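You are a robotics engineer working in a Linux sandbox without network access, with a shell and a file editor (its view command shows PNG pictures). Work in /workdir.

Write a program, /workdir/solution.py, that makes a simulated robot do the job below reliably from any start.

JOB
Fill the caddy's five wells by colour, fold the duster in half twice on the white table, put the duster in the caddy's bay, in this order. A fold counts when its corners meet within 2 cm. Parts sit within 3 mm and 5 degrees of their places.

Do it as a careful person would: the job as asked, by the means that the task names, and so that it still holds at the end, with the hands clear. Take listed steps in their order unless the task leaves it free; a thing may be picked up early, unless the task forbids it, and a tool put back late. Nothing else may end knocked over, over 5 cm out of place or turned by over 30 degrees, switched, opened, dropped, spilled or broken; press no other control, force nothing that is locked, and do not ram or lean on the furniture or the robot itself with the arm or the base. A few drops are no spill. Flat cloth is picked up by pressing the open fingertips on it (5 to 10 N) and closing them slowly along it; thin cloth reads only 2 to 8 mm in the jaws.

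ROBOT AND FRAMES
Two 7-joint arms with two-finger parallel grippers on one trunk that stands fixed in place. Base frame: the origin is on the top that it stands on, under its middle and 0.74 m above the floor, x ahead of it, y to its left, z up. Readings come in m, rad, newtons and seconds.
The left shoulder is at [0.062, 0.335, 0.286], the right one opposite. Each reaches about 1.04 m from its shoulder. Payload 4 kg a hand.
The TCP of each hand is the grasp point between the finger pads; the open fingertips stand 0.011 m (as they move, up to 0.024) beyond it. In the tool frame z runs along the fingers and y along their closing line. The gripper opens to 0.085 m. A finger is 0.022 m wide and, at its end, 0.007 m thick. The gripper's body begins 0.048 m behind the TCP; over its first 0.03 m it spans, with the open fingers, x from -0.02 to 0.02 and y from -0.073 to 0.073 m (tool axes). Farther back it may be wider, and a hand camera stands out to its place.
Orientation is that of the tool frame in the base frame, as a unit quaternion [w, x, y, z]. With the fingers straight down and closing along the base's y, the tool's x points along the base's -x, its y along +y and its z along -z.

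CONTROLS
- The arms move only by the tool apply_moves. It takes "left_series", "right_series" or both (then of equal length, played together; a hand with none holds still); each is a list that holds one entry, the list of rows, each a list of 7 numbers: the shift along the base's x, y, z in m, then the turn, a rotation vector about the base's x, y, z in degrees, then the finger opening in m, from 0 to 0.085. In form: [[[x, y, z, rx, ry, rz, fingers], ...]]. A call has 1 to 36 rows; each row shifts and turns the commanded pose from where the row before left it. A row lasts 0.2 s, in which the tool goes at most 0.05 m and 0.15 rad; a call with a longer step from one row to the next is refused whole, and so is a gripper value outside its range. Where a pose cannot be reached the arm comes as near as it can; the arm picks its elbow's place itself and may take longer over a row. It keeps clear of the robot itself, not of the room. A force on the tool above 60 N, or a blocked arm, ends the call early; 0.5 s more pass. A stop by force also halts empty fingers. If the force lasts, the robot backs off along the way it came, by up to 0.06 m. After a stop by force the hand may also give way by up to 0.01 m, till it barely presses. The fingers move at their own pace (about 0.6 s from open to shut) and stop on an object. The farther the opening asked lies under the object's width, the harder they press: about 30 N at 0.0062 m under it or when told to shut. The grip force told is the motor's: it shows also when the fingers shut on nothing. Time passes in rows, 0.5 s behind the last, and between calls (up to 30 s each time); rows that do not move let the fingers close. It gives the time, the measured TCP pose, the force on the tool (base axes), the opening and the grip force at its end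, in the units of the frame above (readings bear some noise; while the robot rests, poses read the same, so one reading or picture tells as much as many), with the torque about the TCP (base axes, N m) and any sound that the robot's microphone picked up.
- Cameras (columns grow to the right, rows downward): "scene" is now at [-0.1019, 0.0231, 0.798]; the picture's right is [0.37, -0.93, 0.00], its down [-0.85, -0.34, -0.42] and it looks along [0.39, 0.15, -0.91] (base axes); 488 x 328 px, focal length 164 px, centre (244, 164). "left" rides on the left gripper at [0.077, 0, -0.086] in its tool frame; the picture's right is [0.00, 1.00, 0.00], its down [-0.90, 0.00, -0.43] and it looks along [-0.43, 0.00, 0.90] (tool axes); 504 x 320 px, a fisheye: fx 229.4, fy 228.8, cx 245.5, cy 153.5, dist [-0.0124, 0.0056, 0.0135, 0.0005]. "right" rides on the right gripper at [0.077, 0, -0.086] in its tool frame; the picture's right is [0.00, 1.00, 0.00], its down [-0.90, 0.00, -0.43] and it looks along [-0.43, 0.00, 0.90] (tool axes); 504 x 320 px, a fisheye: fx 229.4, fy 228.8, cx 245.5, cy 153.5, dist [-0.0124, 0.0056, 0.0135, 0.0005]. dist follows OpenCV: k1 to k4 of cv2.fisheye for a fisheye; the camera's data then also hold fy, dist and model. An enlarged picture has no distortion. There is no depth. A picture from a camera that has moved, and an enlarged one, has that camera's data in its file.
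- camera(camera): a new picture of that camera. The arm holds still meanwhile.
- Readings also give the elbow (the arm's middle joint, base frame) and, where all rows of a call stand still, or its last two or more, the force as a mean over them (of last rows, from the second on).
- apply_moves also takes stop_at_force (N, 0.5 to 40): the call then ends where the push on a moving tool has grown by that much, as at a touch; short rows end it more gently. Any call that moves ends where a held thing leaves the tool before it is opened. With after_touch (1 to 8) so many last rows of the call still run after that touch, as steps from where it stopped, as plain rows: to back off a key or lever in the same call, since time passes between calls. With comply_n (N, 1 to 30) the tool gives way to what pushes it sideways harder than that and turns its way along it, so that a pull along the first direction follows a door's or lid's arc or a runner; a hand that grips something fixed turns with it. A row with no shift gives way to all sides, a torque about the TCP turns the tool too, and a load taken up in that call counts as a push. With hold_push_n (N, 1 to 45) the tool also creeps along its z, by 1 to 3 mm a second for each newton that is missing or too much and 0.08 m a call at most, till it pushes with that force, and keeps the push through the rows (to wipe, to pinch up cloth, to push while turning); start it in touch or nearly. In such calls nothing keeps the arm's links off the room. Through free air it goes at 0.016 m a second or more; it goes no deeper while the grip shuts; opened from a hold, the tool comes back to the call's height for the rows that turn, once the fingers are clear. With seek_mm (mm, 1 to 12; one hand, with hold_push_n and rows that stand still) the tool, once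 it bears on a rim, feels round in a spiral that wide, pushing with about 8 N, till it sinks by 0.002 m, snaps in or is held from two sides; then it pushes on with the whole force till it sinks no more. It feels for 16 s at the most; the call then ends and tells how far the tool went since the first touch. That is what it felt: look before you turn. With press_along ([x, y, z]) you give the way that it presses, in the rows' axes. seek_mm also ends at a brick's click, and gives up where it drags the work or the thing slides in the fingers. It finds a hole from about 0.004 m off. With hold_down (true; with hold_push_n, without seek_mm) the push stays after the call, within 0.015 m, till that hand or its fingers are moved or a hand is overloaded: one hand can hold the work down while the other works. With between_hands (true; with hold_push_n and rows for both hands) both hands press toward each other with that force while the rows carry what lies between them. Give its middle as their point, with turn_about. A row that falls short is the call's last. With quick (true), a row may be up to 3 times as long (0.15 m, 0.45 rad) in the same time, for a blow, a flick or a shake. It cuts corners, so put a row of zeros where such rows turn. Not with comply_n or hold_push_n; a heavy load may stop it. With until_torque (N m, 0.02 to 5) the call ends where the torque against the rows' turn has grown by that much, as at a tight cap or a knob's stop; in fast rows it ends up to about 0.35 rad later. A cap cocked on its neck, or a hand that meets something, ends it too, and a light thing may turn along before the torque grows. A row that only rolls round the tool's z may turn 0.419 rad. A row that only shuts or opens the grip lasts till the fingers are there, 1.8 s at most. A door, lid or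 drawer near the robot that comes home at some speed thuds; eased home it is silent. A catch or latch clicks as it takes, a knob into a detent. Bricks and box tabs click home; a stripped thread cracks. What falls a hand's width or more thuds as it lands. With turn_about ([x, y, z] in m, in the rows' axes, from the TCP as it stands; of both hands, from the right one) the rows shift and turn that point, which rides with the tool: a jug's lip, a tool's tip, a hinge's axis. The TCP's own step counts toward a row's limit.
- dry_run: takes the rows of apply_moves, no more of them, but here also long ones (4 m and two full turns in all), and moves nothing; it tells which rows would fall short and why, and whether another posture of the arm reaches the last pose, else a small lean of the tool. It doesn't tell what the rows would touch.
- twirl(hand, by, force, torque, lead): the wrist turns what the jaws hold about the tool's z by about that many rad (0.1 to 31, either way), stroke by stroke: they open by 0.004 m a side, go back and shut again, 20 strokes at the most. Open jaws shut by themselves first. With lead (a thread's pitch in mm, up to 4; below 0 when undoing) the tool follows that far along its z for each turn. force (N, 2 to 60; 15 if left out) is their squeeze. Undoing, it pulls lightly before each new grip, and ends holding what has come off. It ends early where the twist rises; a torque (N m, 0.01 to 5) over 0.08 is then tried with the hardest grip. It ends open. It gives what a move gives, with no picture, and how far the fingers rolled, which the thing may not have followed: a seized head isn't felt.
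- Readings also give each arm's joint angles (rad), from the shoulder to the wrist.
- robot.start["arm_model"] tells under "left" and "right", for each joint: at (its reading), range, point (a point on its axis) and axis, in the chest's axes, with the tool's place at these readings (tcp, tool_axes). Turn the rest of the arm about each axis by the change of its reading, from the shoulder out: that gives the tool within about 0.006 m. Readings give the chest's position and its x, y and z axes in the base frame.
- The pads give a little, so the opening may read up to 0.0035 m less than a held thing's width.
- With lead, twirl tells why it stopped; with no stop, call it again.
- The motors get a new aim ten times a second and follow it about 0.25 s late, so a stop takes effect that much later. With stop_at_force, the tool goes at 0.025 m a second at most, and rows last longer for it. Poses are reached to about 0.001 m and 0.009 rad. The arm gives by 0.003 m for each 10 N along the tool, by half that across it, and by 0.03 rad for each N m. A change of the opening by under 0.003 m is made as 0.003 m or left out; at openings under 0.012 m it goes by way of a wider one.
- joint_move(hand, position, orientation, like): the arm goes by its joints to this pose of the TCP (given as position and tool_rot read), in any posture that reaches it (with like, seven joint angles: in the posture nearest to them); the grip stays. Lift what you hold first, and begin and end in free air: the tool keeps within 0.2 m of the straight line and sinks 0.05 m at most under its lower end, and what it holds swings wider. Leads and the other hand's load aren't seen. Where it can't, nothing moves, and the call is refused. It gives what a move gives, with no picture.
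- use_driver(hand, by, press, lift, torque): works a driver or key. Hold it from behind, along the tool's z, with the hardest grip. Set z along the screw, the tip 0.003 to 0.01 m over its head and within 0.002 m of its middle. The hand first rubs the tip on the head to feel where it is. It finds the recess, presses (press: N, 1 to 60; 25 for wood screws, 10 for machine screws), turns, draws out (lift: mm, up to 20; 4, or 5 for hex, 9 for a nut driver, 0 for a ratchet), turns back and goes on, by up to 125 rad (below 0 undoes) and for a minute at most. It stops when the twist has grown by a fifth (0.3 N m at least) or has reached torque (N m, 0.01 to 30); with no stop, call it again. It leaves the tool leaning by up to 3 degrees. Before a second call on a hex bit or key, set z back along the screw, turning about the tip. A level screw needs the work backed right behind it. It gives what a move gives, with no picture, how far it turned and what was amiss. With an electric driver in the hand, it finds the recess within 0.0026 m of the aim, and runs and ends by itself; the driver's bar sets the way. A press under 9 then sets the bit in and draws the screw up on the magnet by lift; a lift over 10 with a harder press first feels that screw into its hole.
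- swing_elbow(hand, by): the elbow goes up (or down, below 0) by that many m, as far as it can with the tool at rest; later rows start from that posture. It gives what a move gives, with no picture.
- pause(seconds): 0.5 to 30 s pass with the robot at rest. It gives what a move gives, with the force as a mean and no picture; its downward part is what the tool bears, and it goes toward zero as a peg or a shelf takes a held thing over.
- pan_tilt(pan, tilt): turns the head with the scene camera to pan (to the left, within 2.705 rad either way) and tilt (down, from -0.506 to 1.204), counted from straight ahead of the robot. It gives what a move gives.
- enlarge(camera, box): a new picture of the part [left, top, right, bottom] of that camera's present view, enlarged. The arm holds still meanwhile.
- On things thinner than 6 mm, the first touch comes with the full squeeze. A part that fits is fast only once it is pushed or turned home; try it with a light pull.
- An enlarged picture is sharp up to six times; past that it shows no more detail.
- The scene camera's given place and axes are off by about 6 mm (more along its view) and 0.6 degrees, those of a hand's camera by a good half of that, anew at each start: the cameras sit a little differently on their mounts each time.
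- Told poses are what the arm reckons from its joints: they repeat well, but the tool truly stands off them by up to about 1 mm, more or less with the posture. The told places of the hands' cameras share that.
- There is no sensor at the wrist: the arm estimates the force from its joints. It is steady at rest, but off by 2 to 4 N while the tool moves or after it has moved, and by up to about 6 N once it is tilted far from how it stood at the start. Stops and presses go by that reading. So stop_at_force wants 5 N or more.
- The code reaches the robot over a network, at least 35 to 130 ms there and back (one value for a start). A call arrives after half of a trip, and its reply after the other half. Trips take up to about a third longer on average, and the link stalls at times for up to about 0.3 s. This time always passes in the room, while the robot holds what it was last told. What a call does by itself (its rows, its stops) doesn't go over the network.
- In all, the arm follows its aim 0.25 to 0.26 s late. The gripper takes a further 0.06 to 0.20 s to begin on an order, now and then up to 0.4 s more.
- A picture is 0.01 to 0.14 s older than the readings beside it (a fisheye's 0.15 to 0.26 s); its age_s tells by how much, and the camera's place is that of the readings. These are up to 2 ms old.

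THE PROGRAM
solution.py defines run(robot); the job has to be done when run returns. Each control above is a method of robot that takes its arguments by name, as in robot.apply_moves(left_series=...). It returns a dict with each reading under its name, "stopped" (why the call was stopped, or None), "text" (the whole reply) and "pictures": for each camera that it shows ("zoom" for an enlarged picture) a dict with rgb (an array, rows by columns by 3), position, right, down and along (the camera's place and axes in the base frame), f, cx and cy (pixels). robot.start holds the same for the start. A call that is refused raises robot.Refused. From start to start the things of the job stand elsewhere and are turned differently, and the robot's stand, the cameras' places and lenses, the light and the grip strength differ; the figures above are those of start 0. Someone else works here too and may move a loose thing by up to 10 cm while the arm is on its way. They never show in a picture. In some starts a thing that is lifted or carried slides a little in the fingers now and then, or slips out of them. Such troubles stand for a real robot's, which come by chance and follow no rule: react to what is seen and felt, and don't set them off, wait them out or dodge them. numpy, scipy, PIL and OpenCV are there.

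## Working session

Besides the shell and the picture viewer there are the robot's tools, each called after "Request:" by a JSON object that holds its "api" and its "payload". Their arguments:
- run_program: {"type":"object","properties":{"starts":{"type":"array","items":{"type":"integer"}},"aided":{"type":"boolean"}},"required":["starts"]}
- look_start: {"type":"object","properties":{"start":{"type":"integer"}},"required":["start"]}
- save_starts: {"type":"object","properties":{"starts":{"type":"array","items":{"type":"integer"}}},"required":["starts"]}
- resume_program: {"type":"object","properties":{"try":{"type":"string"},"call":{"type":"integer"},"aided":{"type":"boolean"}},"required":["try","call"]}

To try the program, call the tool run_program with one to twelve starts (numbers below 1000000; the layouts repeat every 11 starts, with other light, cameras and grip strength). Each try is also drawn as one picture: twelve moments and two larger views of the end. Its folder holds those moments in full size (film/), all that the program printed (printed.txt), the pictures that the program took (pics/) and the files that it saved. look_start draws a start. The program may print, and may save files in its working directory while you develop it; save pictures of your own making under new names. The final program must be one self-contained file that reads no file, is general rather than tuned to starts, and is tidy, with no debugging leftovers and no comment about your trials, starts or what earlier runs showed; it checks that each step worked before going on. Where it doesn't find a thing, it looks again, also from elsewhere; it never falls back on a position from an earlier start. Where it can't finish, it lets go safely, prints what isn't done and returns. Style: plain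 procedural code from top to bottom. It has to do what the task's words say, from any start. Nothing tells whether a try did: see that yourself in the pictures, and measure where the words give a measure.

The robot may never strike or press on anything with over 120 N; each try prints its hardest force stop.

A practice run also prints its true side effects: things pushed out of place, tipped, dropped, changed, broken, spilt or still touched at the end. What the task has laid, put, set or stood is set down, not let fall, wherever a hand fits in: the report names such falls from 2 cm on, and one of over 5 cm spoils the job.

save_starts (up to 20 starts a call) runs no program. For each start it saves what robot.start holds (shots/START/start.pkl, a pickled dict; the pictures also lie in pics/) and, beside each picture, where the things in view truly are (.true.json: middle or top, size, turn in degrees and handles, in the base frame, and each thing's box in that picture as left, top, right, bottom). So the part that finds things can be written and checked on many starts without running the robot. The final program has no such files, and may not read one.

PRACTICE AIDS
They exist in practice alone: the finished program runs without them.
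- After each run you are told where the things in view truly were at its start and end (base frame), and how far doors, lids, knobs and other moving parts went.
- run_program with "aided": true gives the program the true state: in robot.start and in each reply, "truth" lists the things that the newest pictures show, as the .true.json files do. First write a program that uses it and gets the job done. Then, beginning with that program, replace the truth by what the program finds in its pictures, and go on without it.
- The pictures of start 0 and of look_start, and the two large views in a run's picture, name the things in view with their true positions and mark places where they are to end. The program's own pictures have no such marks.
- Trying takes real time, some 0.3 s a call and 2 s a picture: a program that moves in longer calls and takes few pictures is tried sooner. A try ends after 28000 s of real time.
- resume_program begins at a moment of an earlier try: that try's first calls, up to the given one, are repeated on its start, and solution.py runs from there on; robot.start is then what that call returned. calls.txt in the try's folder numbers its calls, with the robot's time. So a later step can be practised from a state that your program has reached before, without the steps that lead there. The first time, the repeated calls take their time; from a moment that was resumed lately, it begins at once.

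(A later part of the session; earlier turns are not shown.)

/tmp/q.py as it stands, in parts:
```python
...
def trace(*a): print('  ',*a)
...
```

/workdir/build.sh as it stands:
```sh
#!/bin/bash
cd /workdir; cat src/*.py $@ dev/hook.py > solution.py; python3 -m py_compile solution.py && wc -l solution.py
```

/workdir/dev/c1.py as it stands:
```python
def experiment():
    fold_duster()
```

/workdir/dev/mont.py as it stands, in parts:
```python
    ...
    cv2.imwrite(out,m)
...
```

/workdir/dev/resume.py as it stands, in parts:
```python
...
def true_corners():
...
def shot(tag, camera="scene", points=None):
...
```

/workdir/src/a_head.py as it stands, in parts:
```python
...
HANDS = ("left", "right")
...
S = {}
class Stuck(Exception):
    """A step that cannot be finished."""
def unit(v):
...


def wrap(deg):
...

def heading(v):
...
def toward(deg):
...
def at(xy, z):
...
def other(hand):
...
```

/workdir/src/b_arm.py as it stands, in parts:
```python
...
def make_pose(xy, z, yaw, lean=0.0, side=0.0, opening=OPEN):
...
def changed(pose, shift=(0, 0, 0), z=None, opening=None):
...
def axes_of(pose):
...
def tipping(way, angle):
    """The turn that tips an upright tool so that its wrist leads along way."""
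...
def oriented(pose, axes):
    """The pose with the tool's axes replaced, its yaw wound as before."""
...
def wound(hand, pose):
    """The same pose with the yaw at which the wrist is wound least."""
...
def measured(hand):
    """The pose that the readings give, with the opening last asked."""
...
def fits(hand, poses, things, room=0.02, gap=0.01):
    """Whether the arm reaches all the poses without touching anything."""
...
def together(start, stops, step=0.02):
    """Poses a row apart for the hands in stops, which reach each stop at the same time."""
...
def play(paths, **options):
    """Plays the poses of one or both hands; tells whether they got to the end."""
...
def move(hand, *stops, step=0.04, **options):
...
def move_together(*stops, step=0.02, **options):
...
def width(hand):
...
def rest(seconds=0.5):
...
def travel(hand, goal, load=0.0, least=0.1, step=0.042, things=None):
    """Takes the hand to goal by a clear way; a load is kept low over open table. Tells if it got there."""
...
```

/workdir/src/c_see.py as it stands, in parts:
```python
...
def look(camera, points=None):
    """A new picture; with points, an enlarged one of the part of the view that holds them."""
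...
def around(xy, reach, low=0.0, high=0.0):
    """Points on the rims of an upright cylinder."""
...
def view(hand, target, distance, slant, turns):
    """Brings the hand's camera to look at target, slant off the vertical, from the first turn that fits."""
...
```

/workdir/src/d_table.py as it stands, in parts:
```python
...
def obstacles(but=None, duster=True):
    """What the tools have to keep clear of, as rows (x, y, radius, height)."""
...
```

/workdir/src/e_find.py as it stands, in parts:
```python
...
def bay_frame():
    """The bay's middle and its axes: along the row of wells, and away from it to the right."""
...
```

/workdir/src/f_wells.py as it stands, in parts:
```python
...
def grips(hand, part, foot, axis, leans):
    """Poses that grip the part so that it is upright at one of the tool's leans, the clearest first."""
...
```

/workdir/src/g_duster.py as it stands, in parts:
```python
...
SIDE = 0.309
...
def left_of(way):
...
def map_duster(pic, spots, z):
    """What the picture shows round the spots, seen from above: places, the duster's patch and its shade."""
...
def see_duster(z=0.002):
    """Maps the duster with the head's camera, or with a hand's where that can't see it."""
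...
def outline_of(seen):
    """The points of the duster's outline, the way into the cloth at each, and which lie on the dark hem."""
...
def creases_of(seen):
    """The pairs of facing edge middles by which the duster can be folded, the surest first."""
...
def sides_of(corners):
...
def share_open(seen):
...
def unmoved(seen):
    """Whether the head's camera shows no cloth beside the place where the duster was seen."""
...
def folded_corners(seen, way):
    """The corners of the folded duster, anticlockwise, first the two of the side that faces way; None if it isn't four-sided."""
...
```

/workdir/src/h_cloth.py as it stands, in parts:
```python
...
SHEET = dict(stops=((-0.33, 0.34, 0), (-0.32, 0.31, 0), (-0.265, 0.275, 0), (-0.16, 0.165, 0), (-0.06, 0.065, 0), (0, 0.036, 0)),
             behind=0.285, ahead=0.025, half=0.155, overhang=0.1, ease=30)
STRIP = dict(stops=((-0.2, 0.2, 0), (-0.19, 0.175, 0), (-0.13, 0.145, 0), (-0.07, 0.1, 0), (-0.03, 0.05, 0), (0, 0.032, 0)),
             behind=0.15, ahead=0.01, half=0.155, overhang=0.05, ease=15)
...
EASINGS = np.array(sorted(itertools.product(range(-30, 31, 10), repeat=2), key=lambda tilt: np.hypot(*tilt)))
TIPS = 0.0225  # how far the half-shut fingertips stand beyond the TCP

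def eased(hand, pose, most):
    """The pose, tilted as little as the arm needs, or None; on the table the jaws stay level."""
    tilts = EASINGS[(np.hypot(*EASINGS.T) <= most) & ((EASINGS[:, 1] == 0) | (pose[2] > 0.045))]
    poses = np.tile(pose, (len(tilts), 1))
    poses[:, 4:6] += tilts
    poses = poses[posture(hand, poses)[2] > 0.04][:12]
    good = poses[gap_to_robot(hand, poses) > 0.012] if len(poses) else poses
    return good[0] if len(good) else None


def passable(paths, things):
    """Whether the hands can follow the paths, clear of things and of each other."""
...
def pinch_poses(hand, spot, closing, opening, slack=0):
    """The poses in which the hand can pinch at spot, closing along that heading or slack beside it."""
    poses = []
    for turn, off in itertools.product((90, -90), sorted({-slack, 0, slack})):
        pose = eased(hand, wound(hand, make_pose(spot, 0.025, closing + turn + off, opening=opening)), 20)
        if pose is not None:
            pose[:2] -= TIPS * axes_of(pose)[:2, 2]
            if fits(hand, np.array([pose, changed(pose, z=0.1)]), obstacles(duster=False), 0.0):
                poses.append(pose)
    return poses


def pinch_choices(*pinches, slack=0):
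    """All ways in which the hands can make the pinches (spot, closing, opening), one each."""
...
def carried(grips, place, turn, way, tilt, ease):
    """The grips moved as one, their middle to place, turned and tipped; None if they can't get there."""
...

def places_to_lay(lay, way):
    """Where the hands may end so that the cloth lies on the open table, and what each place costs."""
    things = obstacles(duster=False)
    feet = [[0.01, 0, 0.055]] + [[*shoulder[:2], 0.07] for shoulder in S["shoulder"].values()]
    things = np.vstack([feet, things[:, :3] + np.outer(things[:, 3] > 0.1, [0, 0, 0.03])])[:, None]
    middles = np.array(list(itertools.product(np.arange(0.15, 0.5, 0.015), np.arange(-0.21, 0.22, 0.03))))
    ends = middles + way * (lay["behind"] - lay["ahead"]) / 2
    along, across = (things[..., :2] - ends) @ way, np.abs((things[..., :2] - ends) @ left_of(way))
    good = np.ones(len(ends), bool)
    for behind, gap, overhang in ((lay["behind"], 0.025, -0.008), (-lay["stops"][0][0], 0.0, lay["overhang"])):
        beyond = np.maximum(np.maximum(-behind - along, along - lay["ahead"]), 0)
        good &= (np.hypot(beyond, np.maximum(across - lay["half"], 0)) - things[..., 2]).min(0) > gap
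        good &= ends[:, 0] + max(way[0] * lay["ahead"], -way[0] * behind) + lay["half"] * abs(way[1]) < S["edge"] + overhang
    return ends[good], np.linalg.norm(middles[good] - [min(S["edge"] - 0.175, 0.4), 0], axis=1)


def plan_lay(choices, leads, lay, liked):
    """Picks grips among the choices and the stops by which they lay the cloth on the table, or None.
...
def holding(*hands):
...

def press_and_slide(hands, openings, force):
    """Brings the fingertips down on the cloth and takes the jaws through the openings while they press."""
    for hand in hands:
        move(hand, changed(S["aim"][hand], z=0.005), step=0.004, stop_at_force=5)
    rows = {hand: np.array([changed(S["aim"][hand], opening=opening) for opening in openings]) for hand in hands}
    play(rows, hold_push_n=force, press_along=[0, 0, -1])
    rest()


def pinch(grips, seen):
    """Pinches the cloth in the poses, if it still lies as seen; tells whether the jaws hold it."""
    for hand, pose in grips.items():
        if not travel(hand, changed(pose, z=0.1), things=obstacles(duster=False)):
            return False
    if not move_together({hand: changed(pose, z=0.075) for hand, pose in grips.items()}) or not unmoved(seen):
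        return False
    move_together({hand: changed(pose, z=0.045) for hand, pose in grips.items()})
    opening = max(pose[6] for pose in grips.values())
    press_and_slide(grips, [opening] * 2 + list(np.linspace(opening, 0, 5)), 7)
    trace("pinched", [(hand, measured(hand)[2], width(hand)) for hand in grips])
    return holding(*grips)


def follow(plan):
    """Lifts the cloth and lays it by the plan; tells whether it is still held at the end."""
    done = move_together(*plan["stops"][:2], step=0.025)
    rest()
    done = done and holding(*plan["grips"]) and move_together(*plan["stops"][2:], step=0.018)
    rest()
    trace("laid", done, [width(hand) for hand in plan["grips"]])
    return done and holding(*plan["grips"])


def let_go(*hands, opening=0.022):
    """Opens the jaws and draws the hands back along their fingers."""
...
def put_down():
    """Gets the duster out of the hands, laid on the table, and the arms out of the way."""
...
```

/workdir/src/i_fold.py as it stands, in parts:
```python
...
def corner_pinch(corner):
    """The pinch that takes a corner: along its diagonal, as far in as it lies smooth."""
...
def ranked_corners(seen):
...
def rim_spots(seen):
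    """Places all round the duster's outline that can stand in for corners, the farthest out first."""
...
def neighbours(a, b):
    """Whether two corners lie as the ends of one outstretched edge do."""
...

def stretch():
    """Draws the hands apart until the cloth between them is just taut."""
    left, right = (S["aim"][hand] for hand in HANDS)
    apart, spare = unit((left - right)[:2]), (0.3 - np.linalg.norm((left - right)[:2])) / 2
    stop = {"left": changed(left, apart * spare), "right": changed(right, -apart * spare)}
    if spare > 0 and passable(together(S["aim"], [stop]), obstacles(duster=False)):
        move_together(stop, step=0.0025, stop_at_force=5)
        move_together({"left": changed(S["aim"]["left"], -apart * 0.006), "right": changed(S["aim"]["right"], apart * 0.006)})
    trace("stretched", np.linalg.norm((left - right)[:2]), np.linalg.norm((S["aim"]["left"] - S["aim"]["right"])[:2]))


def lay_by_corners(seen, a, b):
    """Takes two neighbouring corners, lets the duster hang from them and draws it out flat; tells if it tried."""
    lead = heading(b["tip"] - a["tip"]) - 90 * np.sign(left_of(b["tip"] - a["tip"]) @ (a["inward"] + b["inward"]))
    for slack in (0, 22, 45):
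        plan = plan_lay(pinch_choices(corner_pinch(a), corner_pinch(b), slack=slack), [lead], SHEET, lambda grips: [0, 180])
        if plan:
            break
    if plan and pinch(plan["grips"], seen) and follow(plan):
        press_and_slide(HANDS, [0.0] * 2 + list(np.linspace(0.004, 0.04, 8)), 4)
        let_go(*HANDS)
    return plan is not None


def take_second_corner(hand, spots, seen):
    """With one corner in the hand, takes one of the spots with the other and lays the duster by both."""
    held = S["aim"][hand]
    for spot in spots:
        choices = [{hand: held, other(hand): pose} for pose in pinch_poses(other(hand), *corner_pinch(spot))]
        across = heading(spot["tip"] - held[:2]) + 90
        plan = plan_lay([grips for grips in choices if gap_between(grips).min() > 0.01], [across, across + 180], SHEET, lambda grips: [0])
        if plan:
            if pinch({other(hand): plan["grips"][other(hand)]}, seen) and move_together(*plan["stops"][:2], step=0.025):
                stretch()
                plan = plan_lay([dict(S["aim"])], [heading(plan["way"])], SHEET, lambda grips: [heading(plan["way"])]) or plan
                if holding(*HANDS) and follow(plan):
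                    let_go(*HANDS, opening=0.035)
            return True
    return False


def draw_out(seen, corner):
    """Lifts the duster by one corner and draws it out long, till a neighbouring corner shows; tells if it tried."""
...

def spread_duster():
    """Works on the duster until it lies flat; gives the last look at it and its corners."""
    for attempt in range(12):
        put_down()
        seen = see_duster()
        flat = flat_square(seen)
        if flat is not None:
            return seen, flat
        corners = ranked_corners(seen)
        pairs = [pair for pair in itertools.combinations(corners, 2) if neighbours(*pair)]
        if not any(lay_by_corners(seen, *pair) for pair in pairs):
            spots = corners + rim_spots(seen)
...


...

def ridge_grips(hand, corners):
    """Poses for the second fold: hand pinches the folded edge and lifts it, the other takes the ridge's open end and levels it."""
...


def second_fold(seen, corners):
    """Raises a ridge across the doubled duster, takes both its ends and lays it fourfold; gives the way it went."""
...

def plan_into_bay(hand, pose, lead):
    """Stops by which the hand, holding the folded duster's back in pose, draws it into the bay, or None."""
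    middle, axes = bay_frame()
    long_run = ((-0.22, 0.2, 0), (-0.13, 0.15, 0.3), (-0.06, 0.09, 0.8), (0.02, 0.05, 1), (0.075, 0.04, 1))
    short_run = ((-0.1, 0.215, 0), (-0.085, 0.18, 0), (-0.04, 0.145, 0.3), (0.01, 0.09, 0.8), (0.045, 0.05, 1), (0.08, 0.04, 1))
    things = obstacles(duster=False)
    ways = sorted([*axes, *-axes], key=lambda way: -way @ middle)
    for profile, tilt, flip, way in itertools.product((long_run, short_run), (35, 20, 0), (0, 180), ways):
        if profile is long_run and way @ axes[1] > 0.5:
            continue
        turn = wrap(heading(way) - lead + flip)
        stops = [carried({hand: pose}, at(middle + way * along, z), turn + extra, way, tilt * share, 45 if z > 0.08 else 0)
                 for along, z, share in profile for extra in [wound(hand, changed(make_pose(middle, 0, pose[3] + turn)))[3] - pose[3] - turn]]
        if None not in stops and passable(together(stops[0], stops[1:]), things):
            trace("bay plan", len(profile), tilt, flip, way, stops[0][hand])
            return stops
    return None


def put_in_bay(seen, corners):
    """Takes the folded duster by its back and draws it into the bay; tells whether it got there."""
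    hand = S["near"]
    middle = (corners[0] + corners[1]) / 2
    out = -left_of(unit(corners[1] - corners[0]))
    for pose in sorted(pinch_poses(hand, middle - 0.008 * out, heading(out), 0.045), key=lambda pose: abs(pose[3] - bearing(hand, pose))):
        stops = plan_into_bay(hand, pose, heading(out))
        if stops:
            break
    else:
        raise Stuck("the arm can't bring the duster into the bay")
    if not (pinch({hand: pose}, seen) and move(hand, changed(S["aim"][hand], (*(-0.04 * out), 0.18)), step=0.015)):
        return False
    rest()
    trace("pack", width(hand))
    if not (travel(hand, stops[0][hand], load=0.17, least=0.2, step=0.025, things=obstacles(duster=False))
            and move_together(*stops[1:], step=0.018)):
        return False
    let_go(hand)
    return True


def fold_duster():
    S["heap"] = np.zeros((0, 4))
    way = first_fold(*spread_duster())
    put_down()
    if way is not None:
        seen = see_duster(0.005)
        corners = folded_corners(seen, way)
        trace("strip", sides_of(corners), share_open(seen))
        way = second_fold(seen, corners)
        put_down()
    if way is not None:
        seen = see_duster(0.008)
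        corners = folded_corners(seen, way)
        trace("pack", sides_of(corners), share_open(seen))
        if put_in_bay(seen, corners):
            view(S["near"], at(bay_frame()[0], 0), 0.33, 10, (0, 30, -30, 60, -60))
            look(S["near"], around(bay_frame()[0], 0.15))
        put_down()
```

View /workdir/pics/m.png

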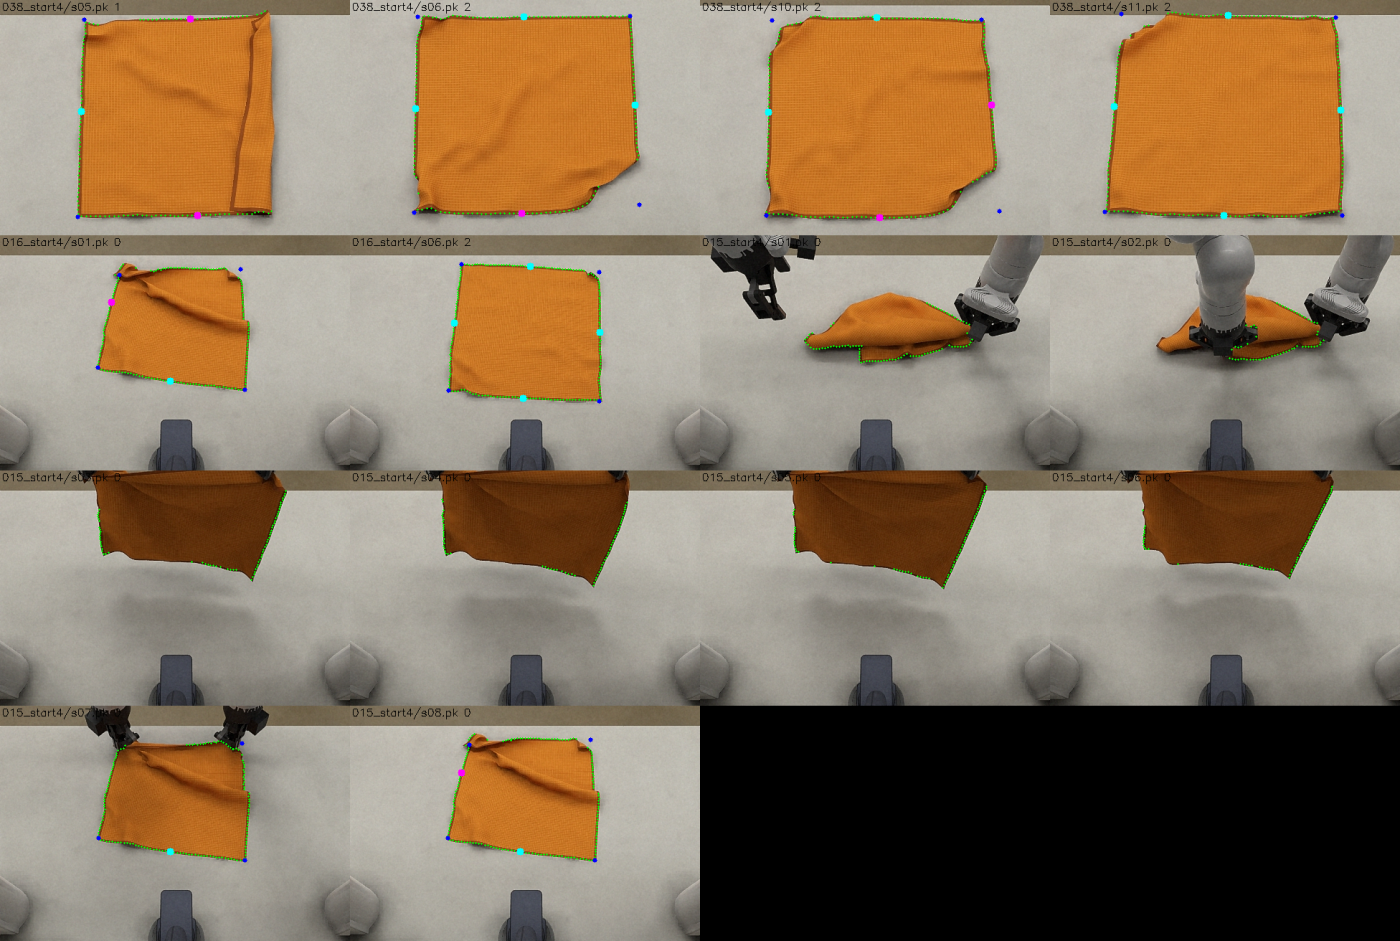

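```bash
cd /workdir && python3 - <<'E'
p='src/h_cloth.py'; s=open(p).read()
s=s.replace('''def eased(hand, pose, most):
    """The pose, tilted as little as the arm needs, or None; on the table the jaws stay level."""
    tilts = EASINGS[(np.hypot(*EASINGS.T) <= most) & ((EASINGS[:, 1] == 0) | (pose[2] > 0.045))]
    poses = np.tile(pose, (len(tilts), 1))
    poses[:, 4:6] += tilts
''','''def fingertips(pose):
    return pose[..., :2] + TIPS * axes_of(pose)[..., :2, 2]


def eased(hand, pose, most):
    """The pose, tilted about the fingertips as little as the arm needs, or None; on the table the jaws stay level."""
    tilts = EASINGS[(np.hypot(*EASINGS.T) <= most) & ((EASINGS[:, 1] == 0) | (pose[2] > 0.045))]
    poses = np.tile(pose, (len(tilts), 1))
    poses[:, 4:6] += tilts
    poses[:, :2] += fingertips(pose) - fingertips(poses)
''')
s=s.replace('''        if pose is not None:
            pose[:2] -= TIPS * axes_of(pose)[:2, 2]
            if fits(hand, np.array([pose, changed(pose, z=0.1)]), obstacles(duster=False), 0.0):
                poses.append(pose)
''','''        if pose is not None and fits(hand, np.array([pose, changed(pose, z=0.1)]), obstacles(duster=False), 0.0):
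            poses.append(pose)
''')
s=s.replace('''def places_to_lay(''','''def spanned(grips, span):
    """The grips of both hands, moved apart until their fingertips are span from each other."""
    apart = fingertips(grips["left"]) - fingertips(grips["right"])
    shift = (unit(apart) * span - apart) / 2
    return {"left": changed(grips["left"], shift), "right": changed(grips["right"], -shift)}


def places_to_lay(''')
a=s.index('def press_and_slide'); b=s.index('def follow')
s=s[:a]+'''def pinch(grips, seen):
    """Pinches the cloth in the poses, if it still lies as seen; tells whether the jaws hold it."""
    for hand, pose in grips.items():
        if not travel(hand, changed(pose, z=0.1), things=obstacles(duster=False)):
            return False
    if not move_together({hand: changed(pose, z=0.075) for hand, pose in grips.items()}) or not unmoved(seen):
        return False
    move_together({hand: changed(pose, z=0.045) for hand, pose in grips.items()})
    for hand in grips:
        move(hand, changed(S["aim"][hand], z=0.005), step=0.004, stop_at_force=5)
    rows = {hand: np.array([changed(S["aim"][hand], opening=pose[6] * share) for share in (1, 1, 1, 0.75, 0.5, 0.25, 0)])
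            for hand, pose in grips.items()}
    play(rows, hold_push_n=7, press_along=[0, 0, -1])
    rest()
    trace("pinched", [(hand, measured(hand)[2], width(hand)) for hand in grips])
    return holding(*grips)


'''+s[b:]
open(p,'w').write(s)

p='src/i_fold.py'; s=open(p).read()
a=s.index('def stretch'); b=s.index('def take_second_corner')
s=s[:a]+'''def stretch():
    """Draws the hands apart until the cloth between them is just taut."""
    def span():
        return np.linalg.norm(fingertips(S["aim"]["left"]) - fingertips(S["aim"]["right"]))

    before, stop = span(), spanned(S["aim"], 0.3)
    if span() < 0.3 and passable(together(S["aim"], [stop]), obstacles(duster=False)):
        move_together(stop, step=0.0025, stop_at_force=5)
        move_together(spanned(S["aim"], span() - 0.01))
    trace("stretched", before, span())


def lay_by_corners(seen, a, b):
    """Takes two neighbouring corners, lets the duster hang from them and draws it out flat; tells if it tried."""
    lead = heading(b["tip"] - a["tip"]) - 90 * np.sign(left_of(b["tip"] - a["tip"]) @ (a["inward"] + b["inward"]))
    for slack in (0, 22, 45):
        plan = plan_lay(pinch_choices(corner_pinch(a), corner_pinch(b), slack=slack), [lead], SHEET, lambda grips: [0, 180])
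        if plan:
            if pinch(plan["grips"], seen) and follow(plan):
                let_go(*HANDS, opening=0.035)
            return True
    return False


'''+s[b:]
a=s.index('def spread_duster'); b=s.index('def ridge_grips')
s=s[:a]+'''def spread(seen, skip):
    """Makes one move toward a flat duster: by two corners if they show, else by one, passing over the skip best."""
    corners = ranked_corners(seen)
    pairs = [pair for pair in itertools.combinations(corners, 2) if neighbours(*pair)]
    pairs.sort(key=lambda pair: -min(corner["depth"] + 0.1 * corner["clear"] for corner in pair))
    spots = corners + rim_spots(seen)
    if not (any(lay_by_corners(seen, *pair) for pair in pairs)
            or any(draw_out(seen, spot) for spot in spots[skip:] + spots[:skip])):
        raise Stuck("the duster can't be pinched where it lies")


def plan_first_fold(seen):
    """The plan to lift a flat duster by the middles of two facing edges and lay it doubled, or None."""
    for a, b in creases_of(seen):
        across = heading(b["spot"] - a["spot"]) + 90
        choices = pinch_choices(*((edge["spot"] + 0.016 * edge["inward"], across, 0.04) for edge in (a, b)))
        plan = plan_lay(choices, [across, across + 180], STRIP, lambda grips: [0, 180])
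        if plan:
            return dict(plan, stops=[spanned(stop, SIDE - 0.035) for stop in plan["stops"]])
    return None


def first_fold(seen, plan):
    """Makes the first fold; gives the way that its back faces, or None."""
    if pinch(plan["grips"], seen) and follow(plan):
        let_go(*HANDS)
        return plan["way"]
    return None


'''+s[b:]
a=s.index('def plan_into_bay'); b=s.index('def put_in_bay')
s=s[:a]+'''def plan_into_bay(hand, pose, lead):
    """Stops by which the hand, holding the folded duster's back in pose, draws it into the bay, or None."""
    middle, axes = bay_frame()
    long_run = ((-0.22, 0.2, 0), (-0.13, 0.15, 0.3), (-0.06, 0.09, 0.8), (0.02, 0.05, 1), (0.075, 0.04, 1))
    short_run = ((-0.1, 0.215, 0), (-0.085, 0.18, 0), (-0.04, 0.145, 0.3), (0.01, 0.09, 0.8), (0.045, 0.05, 1), (0.08, 0.04, 1))
    things = obstacles(duster=False)
    ways = sorted([*axes, *-axes], key=lambda way: -way @ middle)
    for profile, tilt, way in itertools.product((long_run, short_run), (35, 20, 0), ways):
        if profile is long_run and way @ axes[1] > 0.5:
            continue
        turn = wound(hand, make_pose(middle, 0, pose[3] + heading(way) - lead))[3] - pose[3]
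        stops = [carried({hand: pose}, at(middle + way * along, z), turn, way, tilt * share, 45 if z > 0.08 else 0)
                 for along, z, share in profile]
        if None not in stops and passable(together(stops[0], stops[1:]), things):
            trace("bay plan", len(profile), tilt, way, stops[0][hand])
            return {"stops": stops, "way": way, "cost": 30 * (profile is short_run) - tilt}
    return None


'''+s[b:]
a=s.index('def put_in_bay')
s=s[:a]+'''def put_in_bay(seen, corners):
    """Takes the folded duster by its back and draws it into the bay; gives the way that its back faces, or None."""
    hand = S["near"]
    middle = (corners[0] + corners[1]) / 2
    out = -left_of(unit(corners[1] - corners[0]))
    plans = [(plan_into_bay(hand, pose, heading(out) + flip), pose)
             for pose in pinch_poses(hand, middle - 0.008 * out, heading(out), 0.045) for flip in (0, 180)]
    plans = [(plan, pose) for plan, pose in plans if plan]
    if not plans:
        raise Stuck("the arm can't bring the duster into the bay")
    plan, pose = min(plans, key=lambda option: option[0]["cost"] + 0.05 * abs(option[0]["stops"][0][hand][3] - option[1][3]))
    if not (pinch({hand: pose}, seen) and move(hand, changed(S["aim"][hand], (*(-0.04 * out), 0.18)), step=0.015)):
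        return None
    rest()
    trace("pack", width(hand))
    if not (travel(hand, plan["stops"][0][hand], load=0.17, least=0.2, step=0.025, things=obstacles(duster=False))
            and move_together(*plan["stops"][1:], step=0.018)):
        return None
    let_go(hand)
    return plan["way"]


def neat(seen, way, folds):
    """The corners of the duster, its back facing way, if it lies neatly folded that many times; else None."""
    corners = folded_corners(seen, way)
    if corners is None:
        return None
    sides = sides_of(corners)
    trace("neat", folds, sides, share_open(seen))
    over = sides - np.array([SIDE / folds, SIDE / 2] * 2)
    return corners if -0.025 < over.min() and over.max() < 0.02 else None


def fold_duster():
    S["heap"] = np.zeros((0, 4))
    folds, way, spreads = 0, None, 0
    for _ in range(16):
        put_down()
        seen = see_duster(0.002 + 0.003 * folds)
        corners = neat(seen, way, folds) if folds else None
        if corners is None:
            folds, plan = 0, plan_first_fold(seen)
            if plan is None:
                spread(seen, spreads // 4)
                spreads += 1
                continue
            laid = first_fold(seen, plan)
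        else:
            laid = second_fold(seen, corners) if folds == 1 else put_in_bay(seen, corners)
        if laid is not None:
            folds, way = folds + 1, laid
        if folds == 3:
            view(S["near"], at(bay_frame()[0], 0), 0.33, 10, (0, 30, -30, 60, -60))
            pic = look(S["near"], around(bay_frame()[0], 0.15))
            neat(map_duster(pic, around(bay_frame()[0], 0.12)[:, :2], 0.012), way, 2)
            put_down()
            return
    raise Stuck("the duster is not folded and in the bay")
'''
open(p,'w').write(s)
E
cat > dev/log.sh <<'E'
#!/bin/bash
# usage: log.sh dir [from-pattern]
sed 's/array//g; s/np.float64//g; s/np.float32//g; s/[()]//g; s/  */ /g; s/\(\.[0-9][0-9][0-9][0-9]\)[0-9]*/\1/g' /workdir/runs/$1/log.txt | sed -n "/${2:-.}/,\$p" | grep -v -e "${3:-XXXX}" | cut -c1-${4:-210}
E
chmod +x dev/log.sh; ./build.sh dev/resume.py dev/c1.py; echo 038_start4/at224.pkl > dev/states.txt; sed -n 222,226p runs/038_start4/calls.txt 2>/dev/null || grep -n . runs/calls.txt | sed -n 222,226p
```

```text
2103 solution.py
222 343.8 s apply_moves
223 343.9 s enlarge
224 343.9 s enlarge
225 345.1 s dry_run
226 350.3 s apply_moves
```

Request:
{"api": "resume_program", "payload": {"try": "038_start4", "call": 224, "aided": true}}

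```text
start 4: the program ran to its end; ended at 516 s after 91 calls; force stops 0; side effects: none; picture: runs/039_start4/film.png
truly, at the start (base frame, m): glue stick middle [0.225, -0.04, 0.046], turned -166.0 degrees; oil bottle middle [0.364, 0.069, 0.044], turned -101.0 degrees; nozzle tube middle [0.066, -0.2, 0.031], turned 100.0 degrees; paste bottle middle [0.392, -0.232, 0.035], turned -137.0 degrees; grease pot middle [0.186, 0.043, 0.025], turned 23.0 degrees; duster middle [0.295, 0.25, 0.021], its own corners [[0.33, 0.265, 0.001], [0.254, 0.355, 0.001], [0.351, 0.279, 0.001], [0.233, 0.133, 0.001]], 24% lying open; white table top [0.14, 0.25, 0.0], turned -90.0 degrees; caddy's bay top [0.323, 0.575, 0.004], turned -90.0 degrees; care caddy middle [0.29, 0.575, 0.011], turned 90.0 degrees
truly, at the end (base frame, m): glue stick middle [0.189, 0.484, 0.05], turned -10.0 degrees; oil bottle middle [0.189, 0.527, 0.048], turned -32.0 degrees; nozzle tube middle [0.189, 0.569, 0.035], turned 159.0 degrees; paste bottle middle [0.188, 0.609, 0.039], turned -48.0 degrees; grease pot middle [0.188, 0.655, 0.029], turned 134.0 degrees; duster middle [0.327, 0.573, 0.008], its own corners [[0.398, 0.491, 0.01], [0.388, 0.489, 0.009], [0.412, 0.517, 0.011], [0.394, 0.493, 0.007]], 27% lying open; white table top [0.14, 0.25, 0.0], turned -90.0 degrees; caddy's bay top [0.325, 0.573, 0.004], turned -90.0 degrees; care caddy middle [0.293, 0.573, 0.011], turned 90.0 degrees
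```

```bash
cd /workdir && dev/log.sh 039_start4 | head -50; python3 dev/mont.py 4 0.7 $(ls runs/039_start4/s*_seen.png | head -12)
```

```text
[224 344s] restored /workdir/runs/038_start4/at224.pkl
[229 348s] TRUE 1 seen [[472, 140, 8], [173, 133, 1], [181, -63, 3], [475, -102, 3]] 0.82 dist [196, 242, 297, 299, 355, 383]
[229 348s] plan 0.0509 88.4833 [-1. -0.] [ 0.245 -0. ] {'left': [1.5167, 0. , 0. ], 'right': [1.5167, 0. , 0. ]}
[235 360s] unmoved 0 11099
[240 374s] pinched ['left', 0.0257, 0.0028, 'right', 0.0258, 0.0032]
[244 384s] laid True [0.0028, 0.0028]
[257 405s] TRUE 2 seen [[383, 157, 1], [384, -157, 1], [388, -159, 5], [364, 139, 31]] 0.51 dist [6, 40, 298, 300, 314, 316]
[257 405s] neat 1 [0.312 0.1505 0.3103 0.1574] 0.5079
[257 405s] plan 0.0288 -0.5011 [0. 1.] [0.315 0.0725] {'right': [179.6856, 10. , 0. ], 'left': [-0.3144, 7. , 0. ]}
[261 414s] unmoved 0 7120
[265 422s] pinched ['right', 0.0266, 0.0044]
[271 440s] ridge 0.004 0.0048
[276 452s] laid True [0.004, 0.0044]
[283 461s] NOTE ['right hand out of reach, approached as far as the arm can: row 2 row 2: the arm would meet the other arm; short by 0.014 m and 0.0 rad']
[290 475s] TRUE 3 seen [[386, -81, 2], [390, -78, 3], [393, -76, 8], [391, -63, 2]] 0.26 dist [5, 6, 10, 14, 15, 19]
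[290 475s] neat 2 [0.1551 0.157 0.1572 0.159 ] 0.2639
[290 475s] bay plan 5 35 [0.0015 1. ] [ 0.3258 0.3582 0.2 179.9138 0. 10. 0. ]
[290 475s] bay plan 5 35 [0.0015 1. ] [ 0.3258 0.3543 0.2 -0.0862 0. 0. 0. ]
[290 475s] bay plan 5 35 [0.0015 1. ] [ 0.3258 0.3543 0.2 -0.0862 0. 0. 0. ]
[290 475s] bay plan 5 35 [0.0015 1. ] [ 0.3258 0.3582 0.2 179.9138 0. 10. 0. ]
[294 481s] unmoved 0 5582
[298 490s] pinched ['left', 0.0271, 0.0036]
[300 494s] pack 0.0036
[309 510s] TRUE 4 seen [[398, 491, 10], [388, 489, 9], [412, 517, 11], [394, 493, 7]] 0.27 dist [5, 7, 10, 30, 30, 37]
[309 510s] neat 2 [0.1488 0.1528 0.1676 0.1704] 0.2599
[315 516s] END wall 559.9621 cpu 2.4472
```

View /workdir/pics/m.png

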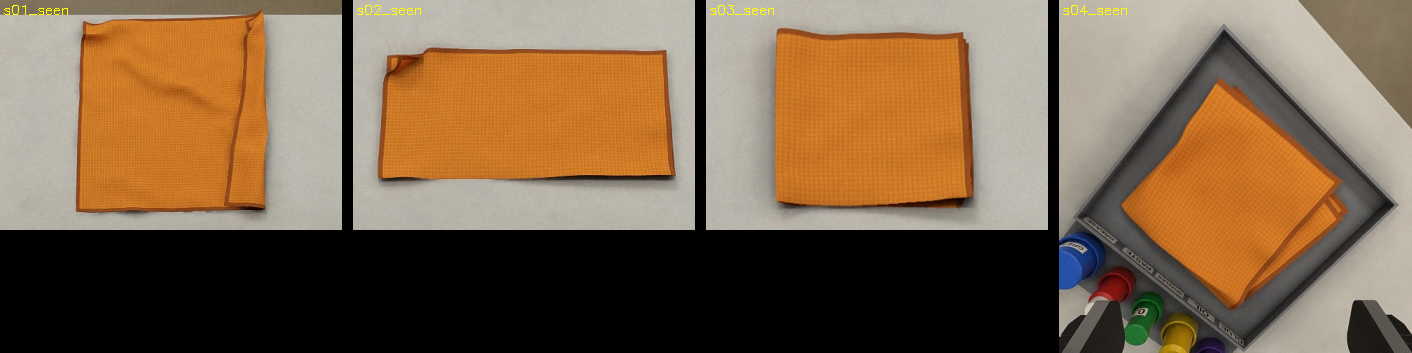

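```bash
cd /workdir && python3 - <<'E'
p='src/h_cloth.py'; s=open(p).read()
s=s.replace('''def pinch(grips, seen):
    """Pinches the cloth in the poses, if it still lies as seen; tells whether the jaws hold it."""''','''def pinch(grips, seen, sweep=np.zeros(2)):
    """Pinches the cloth in the poses, if it still lies as seen, going on by sweep as the jaws shut; tells if they hold it."""''')
s=s.replace('''    rows = {hand: np.array([changed(S["aim"][hand], opening=pose[6] * share) for share in (1, 1, 1, 0.75, 0.5, 0.25, 0)])
            for hand, pose in grips.items()}
''','''    rows = {hand: np.array([changed(S["aim"][hand], sweep * share, opening=pose[6] * (1 - share))
                            for share in (0, 0, 0, 0.2, 0.4, 0.6, 1)]) for hand, pose in grips.items()}
''')
open(p,'w').write(s)
E
cat > dev/c2.py <<'E'
def spans():
    look("scene"); c = true_corners(); d = np.linalg.norm(c[:, None] - c, axis=2)
    return (c * 1000).round().astype(int).tolist(), int(d.max() * 1000)
def experiment():
    way = np.array([0.0, 1.0]); hand = "left"
    for d, w, sw, tilt in eval(open("/workdir/dev/param.txt").read()):
        put_down(); seen = see_duster(0.008); corners = folded_corners(seen, way)
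        middle = (corners[0] + corners[1]) / 2; out = -left_of(unit(corners[1] - corners[0]))
        o = outline_of(seen)[0]; near = np.abs((o - middle) @ left_of(out)) < 0.012; near &= (o - middle) @ out > -0.03; middle = o[near].mean(0)
        pose = pinch_poses(hand, middle - (d - w / 2) * out, heading(out), w)[1]
        tips = fingertips(pose); pose = oriented(pose, tipping(out, tilt) @ axes_of(pose)); pose[:2] += tips - fingertips(pose)
        pinch({hand: pose}, seen, -out * sw * (w - 0.004) / 2); trace("VARIANT", d, w, sw, tilt, spans())
        g = {hand: pose}
        move(hand, changed(S["aim"][hand], (*(-0.04 * out), 0.18)), step=0.015); rest(); trace("hang", width(hand), spans())
        shot("hang", "scene", around(measured(hand)[:2], 0.13, 0.03, 0.2))
        stops = [carried(g, at((0.315, 0.07 + a), z), wrap(90 - heading(out)), way, t - tilt, 0) for a, z, t in ((-0.28, 0.2, 0), (-0.2, 0.15, 10), (-0.13, 0.09, 28), (-0.055, 0.046, 35), (0, 0.036, 35))]
        move_together(*stops, step=0.018); let_go(hand)
    put_down(); see_duster(0.008)
E
./build.sh dev/resume.py dev/c2.py; echo 039_start4/at290.pkl > dev/states.txt; echo "[(0.016,0.026,1,8)]*3" > dev/param.txt
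```

```text
2119 solution.py
```

Request:
{"api": "resume_program", "payload": {"try": "039_start4", "call": 290, "aided": true}}

```text
start 4: the program ran to its end; ended at 601 s after 77 calls; force stops 0; side effects: none; picture: runs/040_start4/film.png
truly, at the start (base frame, m): glue stick middle [0.225, -0.04, 0.046], turned -166.0 degrees; oil bottle middle [0.364, 0.069, 0.044], turned -101.0 degrees; nozzle tube middle [0.066, -0.2, 0.031], turned 100.0 degrees; paste bottle middle [0.392, -0.232, 0.035], turned -137.0 degrees; grease pot middle [0.186, 0.043, 0.025], turned 23.0 degrees; duster middle [0.295, 0.25, 0.021], its own corners [[0.33, 0.265, 0.001], [0.254, 0.355, 0.001], [0.351, 0.279, 0.001], [0.233, 0.133, 0.001]], 24% lying open; white table top [0.14, 0.25, 0.0], turned -90.0 degrees; caddy's bay top [0.323, 0.575, 0.004], turned -90.0 degrees; care caddy middle [0.29, 0.575, 0.011], turned 90.0 degrees
truly, at the end (base frame, m): glue stick middle [0.189, 0.484, 0.05], turned -10.0 degrees; oil bottle middle [0.189, 0.527, 0.048], turned -32.0 degrees; nozzle tube middle [0.189, 0.569, 0.035], turned 159.0 degrees; paste bottle middle [0.188, 0.609, 0.039], turned -48.0 degrees; grease pot middle [0.188, 0.655, 0.029], turned 134.0 degrees; duster middle [0.315, -0.021, 0.004], its own corners [[0.383, -0.098, 0.001], [0.388, -0.099, 0.001], [0.396, -0.092, 0.007], [0.342, -0.043, 0.001]], 26% lying open; white table top [0.14, 0.25, 0.0], turned -90.0 degrees; caddy's bay top [0.325, 0.573, 0.004], turned -90.0 degrees; care caddy middle [0.293, 0.573, 0.011], turned 90.0 degrees
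```

```bash
cd /workdir && dev/log.sh 040_start4 . unmoved | grep -v -e shot -e '^ \['; python3 dev/mont.py 4 0.7 $(ls runs/040_start4/s*_*.png | head -12)
```

```text
[290 475s] restored /workdir/runs/039_start4/at290.pkl
[295 478s] TRUE 1 seen [[386, -81, 2], [390, -78, 3], [393, -76, 8], [391, -63, 2]] 0.26 dist [5, 6, 10, 14, 15, 19]
[303 491s] pinched ['left', 0.0283, 0.0064]
[304 491s] VARIANT 0.016 0.026 1 8 [[386, -81, 2], [390, -78, 3], [394, -74, 8], [391, -64, 2]], 17
[307 495s] hang 0.0032 [[366, 46, 22], [371, 41, 25], [391, 25, 36], [359, 57, 32]], 45
[319 519s] TRUE 3 seen [[396, -91, 1], [396, -90, 3], [405, -83, 7], [348, -35, 1]] 0.27 dist [2, 12, 13, 73, 74, 75]
[327 531s] pinched ['left', 0.0269, 0.0112]
[328 531s] VARIANT 0.016 0.026 1 8 [[395, -92, 1], [395, -92, 3], [403, -85, 7], [348, -36, 1]], 73
[331 535s] hang 0.0028 [[356, 32, 15], [362, 27, 16], [381, 23, 26], [332, 43, 33]], 53
[343 560s] TRUE 5 seen [[381, -100, 1], [392, -99, 1], [400, -91, 5], [340, -47, 1]] 0.27 dist [11, 12, 21, 67, 74, 75]
[351 572s] pinched ['left', 0.028, 0.008]
[352 572s] VARIANT 0.016 0.026 1 8 [[382, -105, 1], [393, -104, 1], [401, -96, 5], [341, -51, 1]], 75
[355 576s] hang 0.002 [[358, 27, 18], [362, 25, 16], [387, 6, 25], [341, 41, 33]], 58
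[367 600s] TRUE 7 seen [[383, -98, 1], [388, -99, 1], [396, -92, 7], [342, -43, 1]] 0.26 dist [5, 12, 16, 69, 72, 73]
[367 600s] END wall 671.3241 cpu 1.5246
```

View /workdir/pics/m.png

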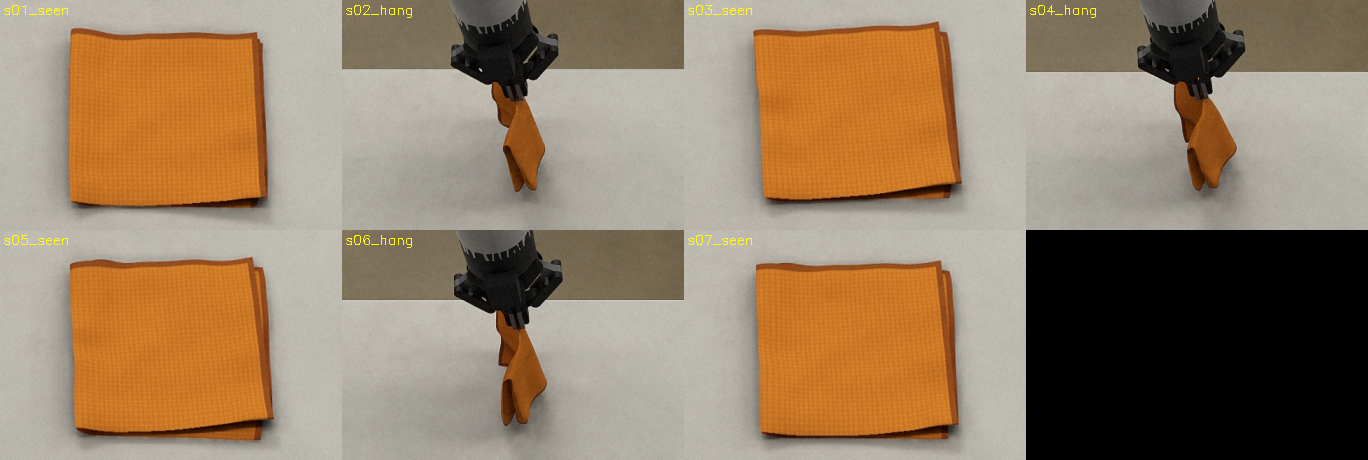

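```bash
cd /workdir && cat > dev/c2.py <<'E'
def tip(k):
    look("scene"); return true_corners()[k]
def closeup(tag, hand, p):
    for turn in (-50, 40):
        if view(hand, at(p, 0.012), 0.17, 55, (turn,)): shot(tag, hand, around(p, 0.045, 0, 0.035))
def experiment():
    hand = "left"; t = np.array([0.383, 0.157]); inward = toward(-135)
    closeup("before", hand, t + 0.025 * inward)
    for inset, force, opening in ((0.042, 10, 0.07), (0.035, 20, 0.06)):
        pose = pinch_poses(hand, t + inset * inward, heading(inward), 0.004)[0]
        travel(hand, changed(pose, z=0.1)); move(hand, changed(pose, z=0.05)); move(hand, changed(pose, z=0.005), step=0.004, stop_at_force=5)
        play({hand: np.array([changed(S["aim"][hand], opening=o) for o in [0.004] * 5 + list(np.linspace(0.004, opening, 12))])}, hold_push_n=force, press_along=[0, 0, -1])
        trace("pressed", tip(3)); rest(2); move(hand, changed(S["aim"][hand], z=0.1)); rest(); trace("after", tip(3), true_corners()[0])
        closeup("after", hand, t + 0.025 * inward)
    rest(10); trace("later", tip(3))
E
./build.sh dev/resume.py dev/c2.py; echo 039_start4/at257.pkl > dev/states.txt
```

```text
2116 solution.py
```

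Request:
{"api": "resume_program", "payload": {"try": "039_start4", "call": 257, "aided": true}}

```text
start 4: the program ran to its end; ended at 502 s after 46 calls; force stops 0; side effects: none; picture: runs/041_start4/film.png
truly, at the start (base frame, m): glue stick middle [0.225, -0.04, 0.046], turned -166.0 degrees; oil bottle middle [0.364, 0.069, 0.044], turned -101.0 degrees; nozzle tube middle [0.066, -0.2, 0.031], turned 100.0 degrees; paste bottle middle [0.392, -0.232, 0.035], turned -137.0 degrees; grease pot middle [0.186, 0.043, 0.025], turned 23.0 degrees; duster middle [0.295, 0.25, 0.021], its own corners [[0.33, 0.265, 0.001], [0.254, 0.355, 0.001], [0.351, 0.279, 0.001], [0.233, 0.133, 0.001]], 24% lying open; white table top [0.14, 0.25, 0.0], turned -90.0 degrees; caddy's bay top [0.323, 0.575, 0.004], turned -90.0 degrees; care caddy middle [0.29, 0.575, 0.011], turned 90.0 degrees
truly, at the end (base frame, m): glue stick middle [0.189, 0.484, 0.05], turned -10.0 degrees; oil bottle middle [0.189, 0.527, 0.048], turned -32.0 degrees; nozzle tube middle [0.189, 0.569, 0.035], turned 159.0 degrees; paste bottle middle [0.188, 0.609, 0.039], turned -48.0 degrees; grease pot middle [0.188, 0.655, 0.029], turned 134.0 degrees; duster middle [0.317, 0.006, 0.002], its own corners [[0.39, 0.16, 0.001], [0.386, -0.153, 0.001], [0.391, -0.153, 0.005], [0.393, 0.161, 0.006]], 52% lying open; white table top [0.14, 0.25, 0.0], turned -90.0 degrees; caddy's bay top [0.325, 0.573, 0.004], turned -90.0 degrees; care caddy middle [0.293, 0.573, 0.011], turned 90.0 degrees
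```

```bash
cd /workdir && dev/log.sh 041_start4 . unmoved | grep -v -e shot -e '^ \['; python3 dev/mont.py 3 1 $(ls runs/041_start4/s*_*.png | head -12)
```

```text
[257 405s] restored /workdir/runs/039_start4/at257.pkl
[271 427s] pressed [0.391 0.163 0.002]
[275 432s] after [0.39 0.162 0.007] [0.389 0.163 0.001]
[289 478s] pressed [0.392 0.159 0.002]
[293 483s] after [0.393 0.161 0.006] [0.39 0.16 0.001]
[303 502s] later [0.393 0.161 0.006]
[303 502s] END wall 284.4445 cpu 0.9868
```

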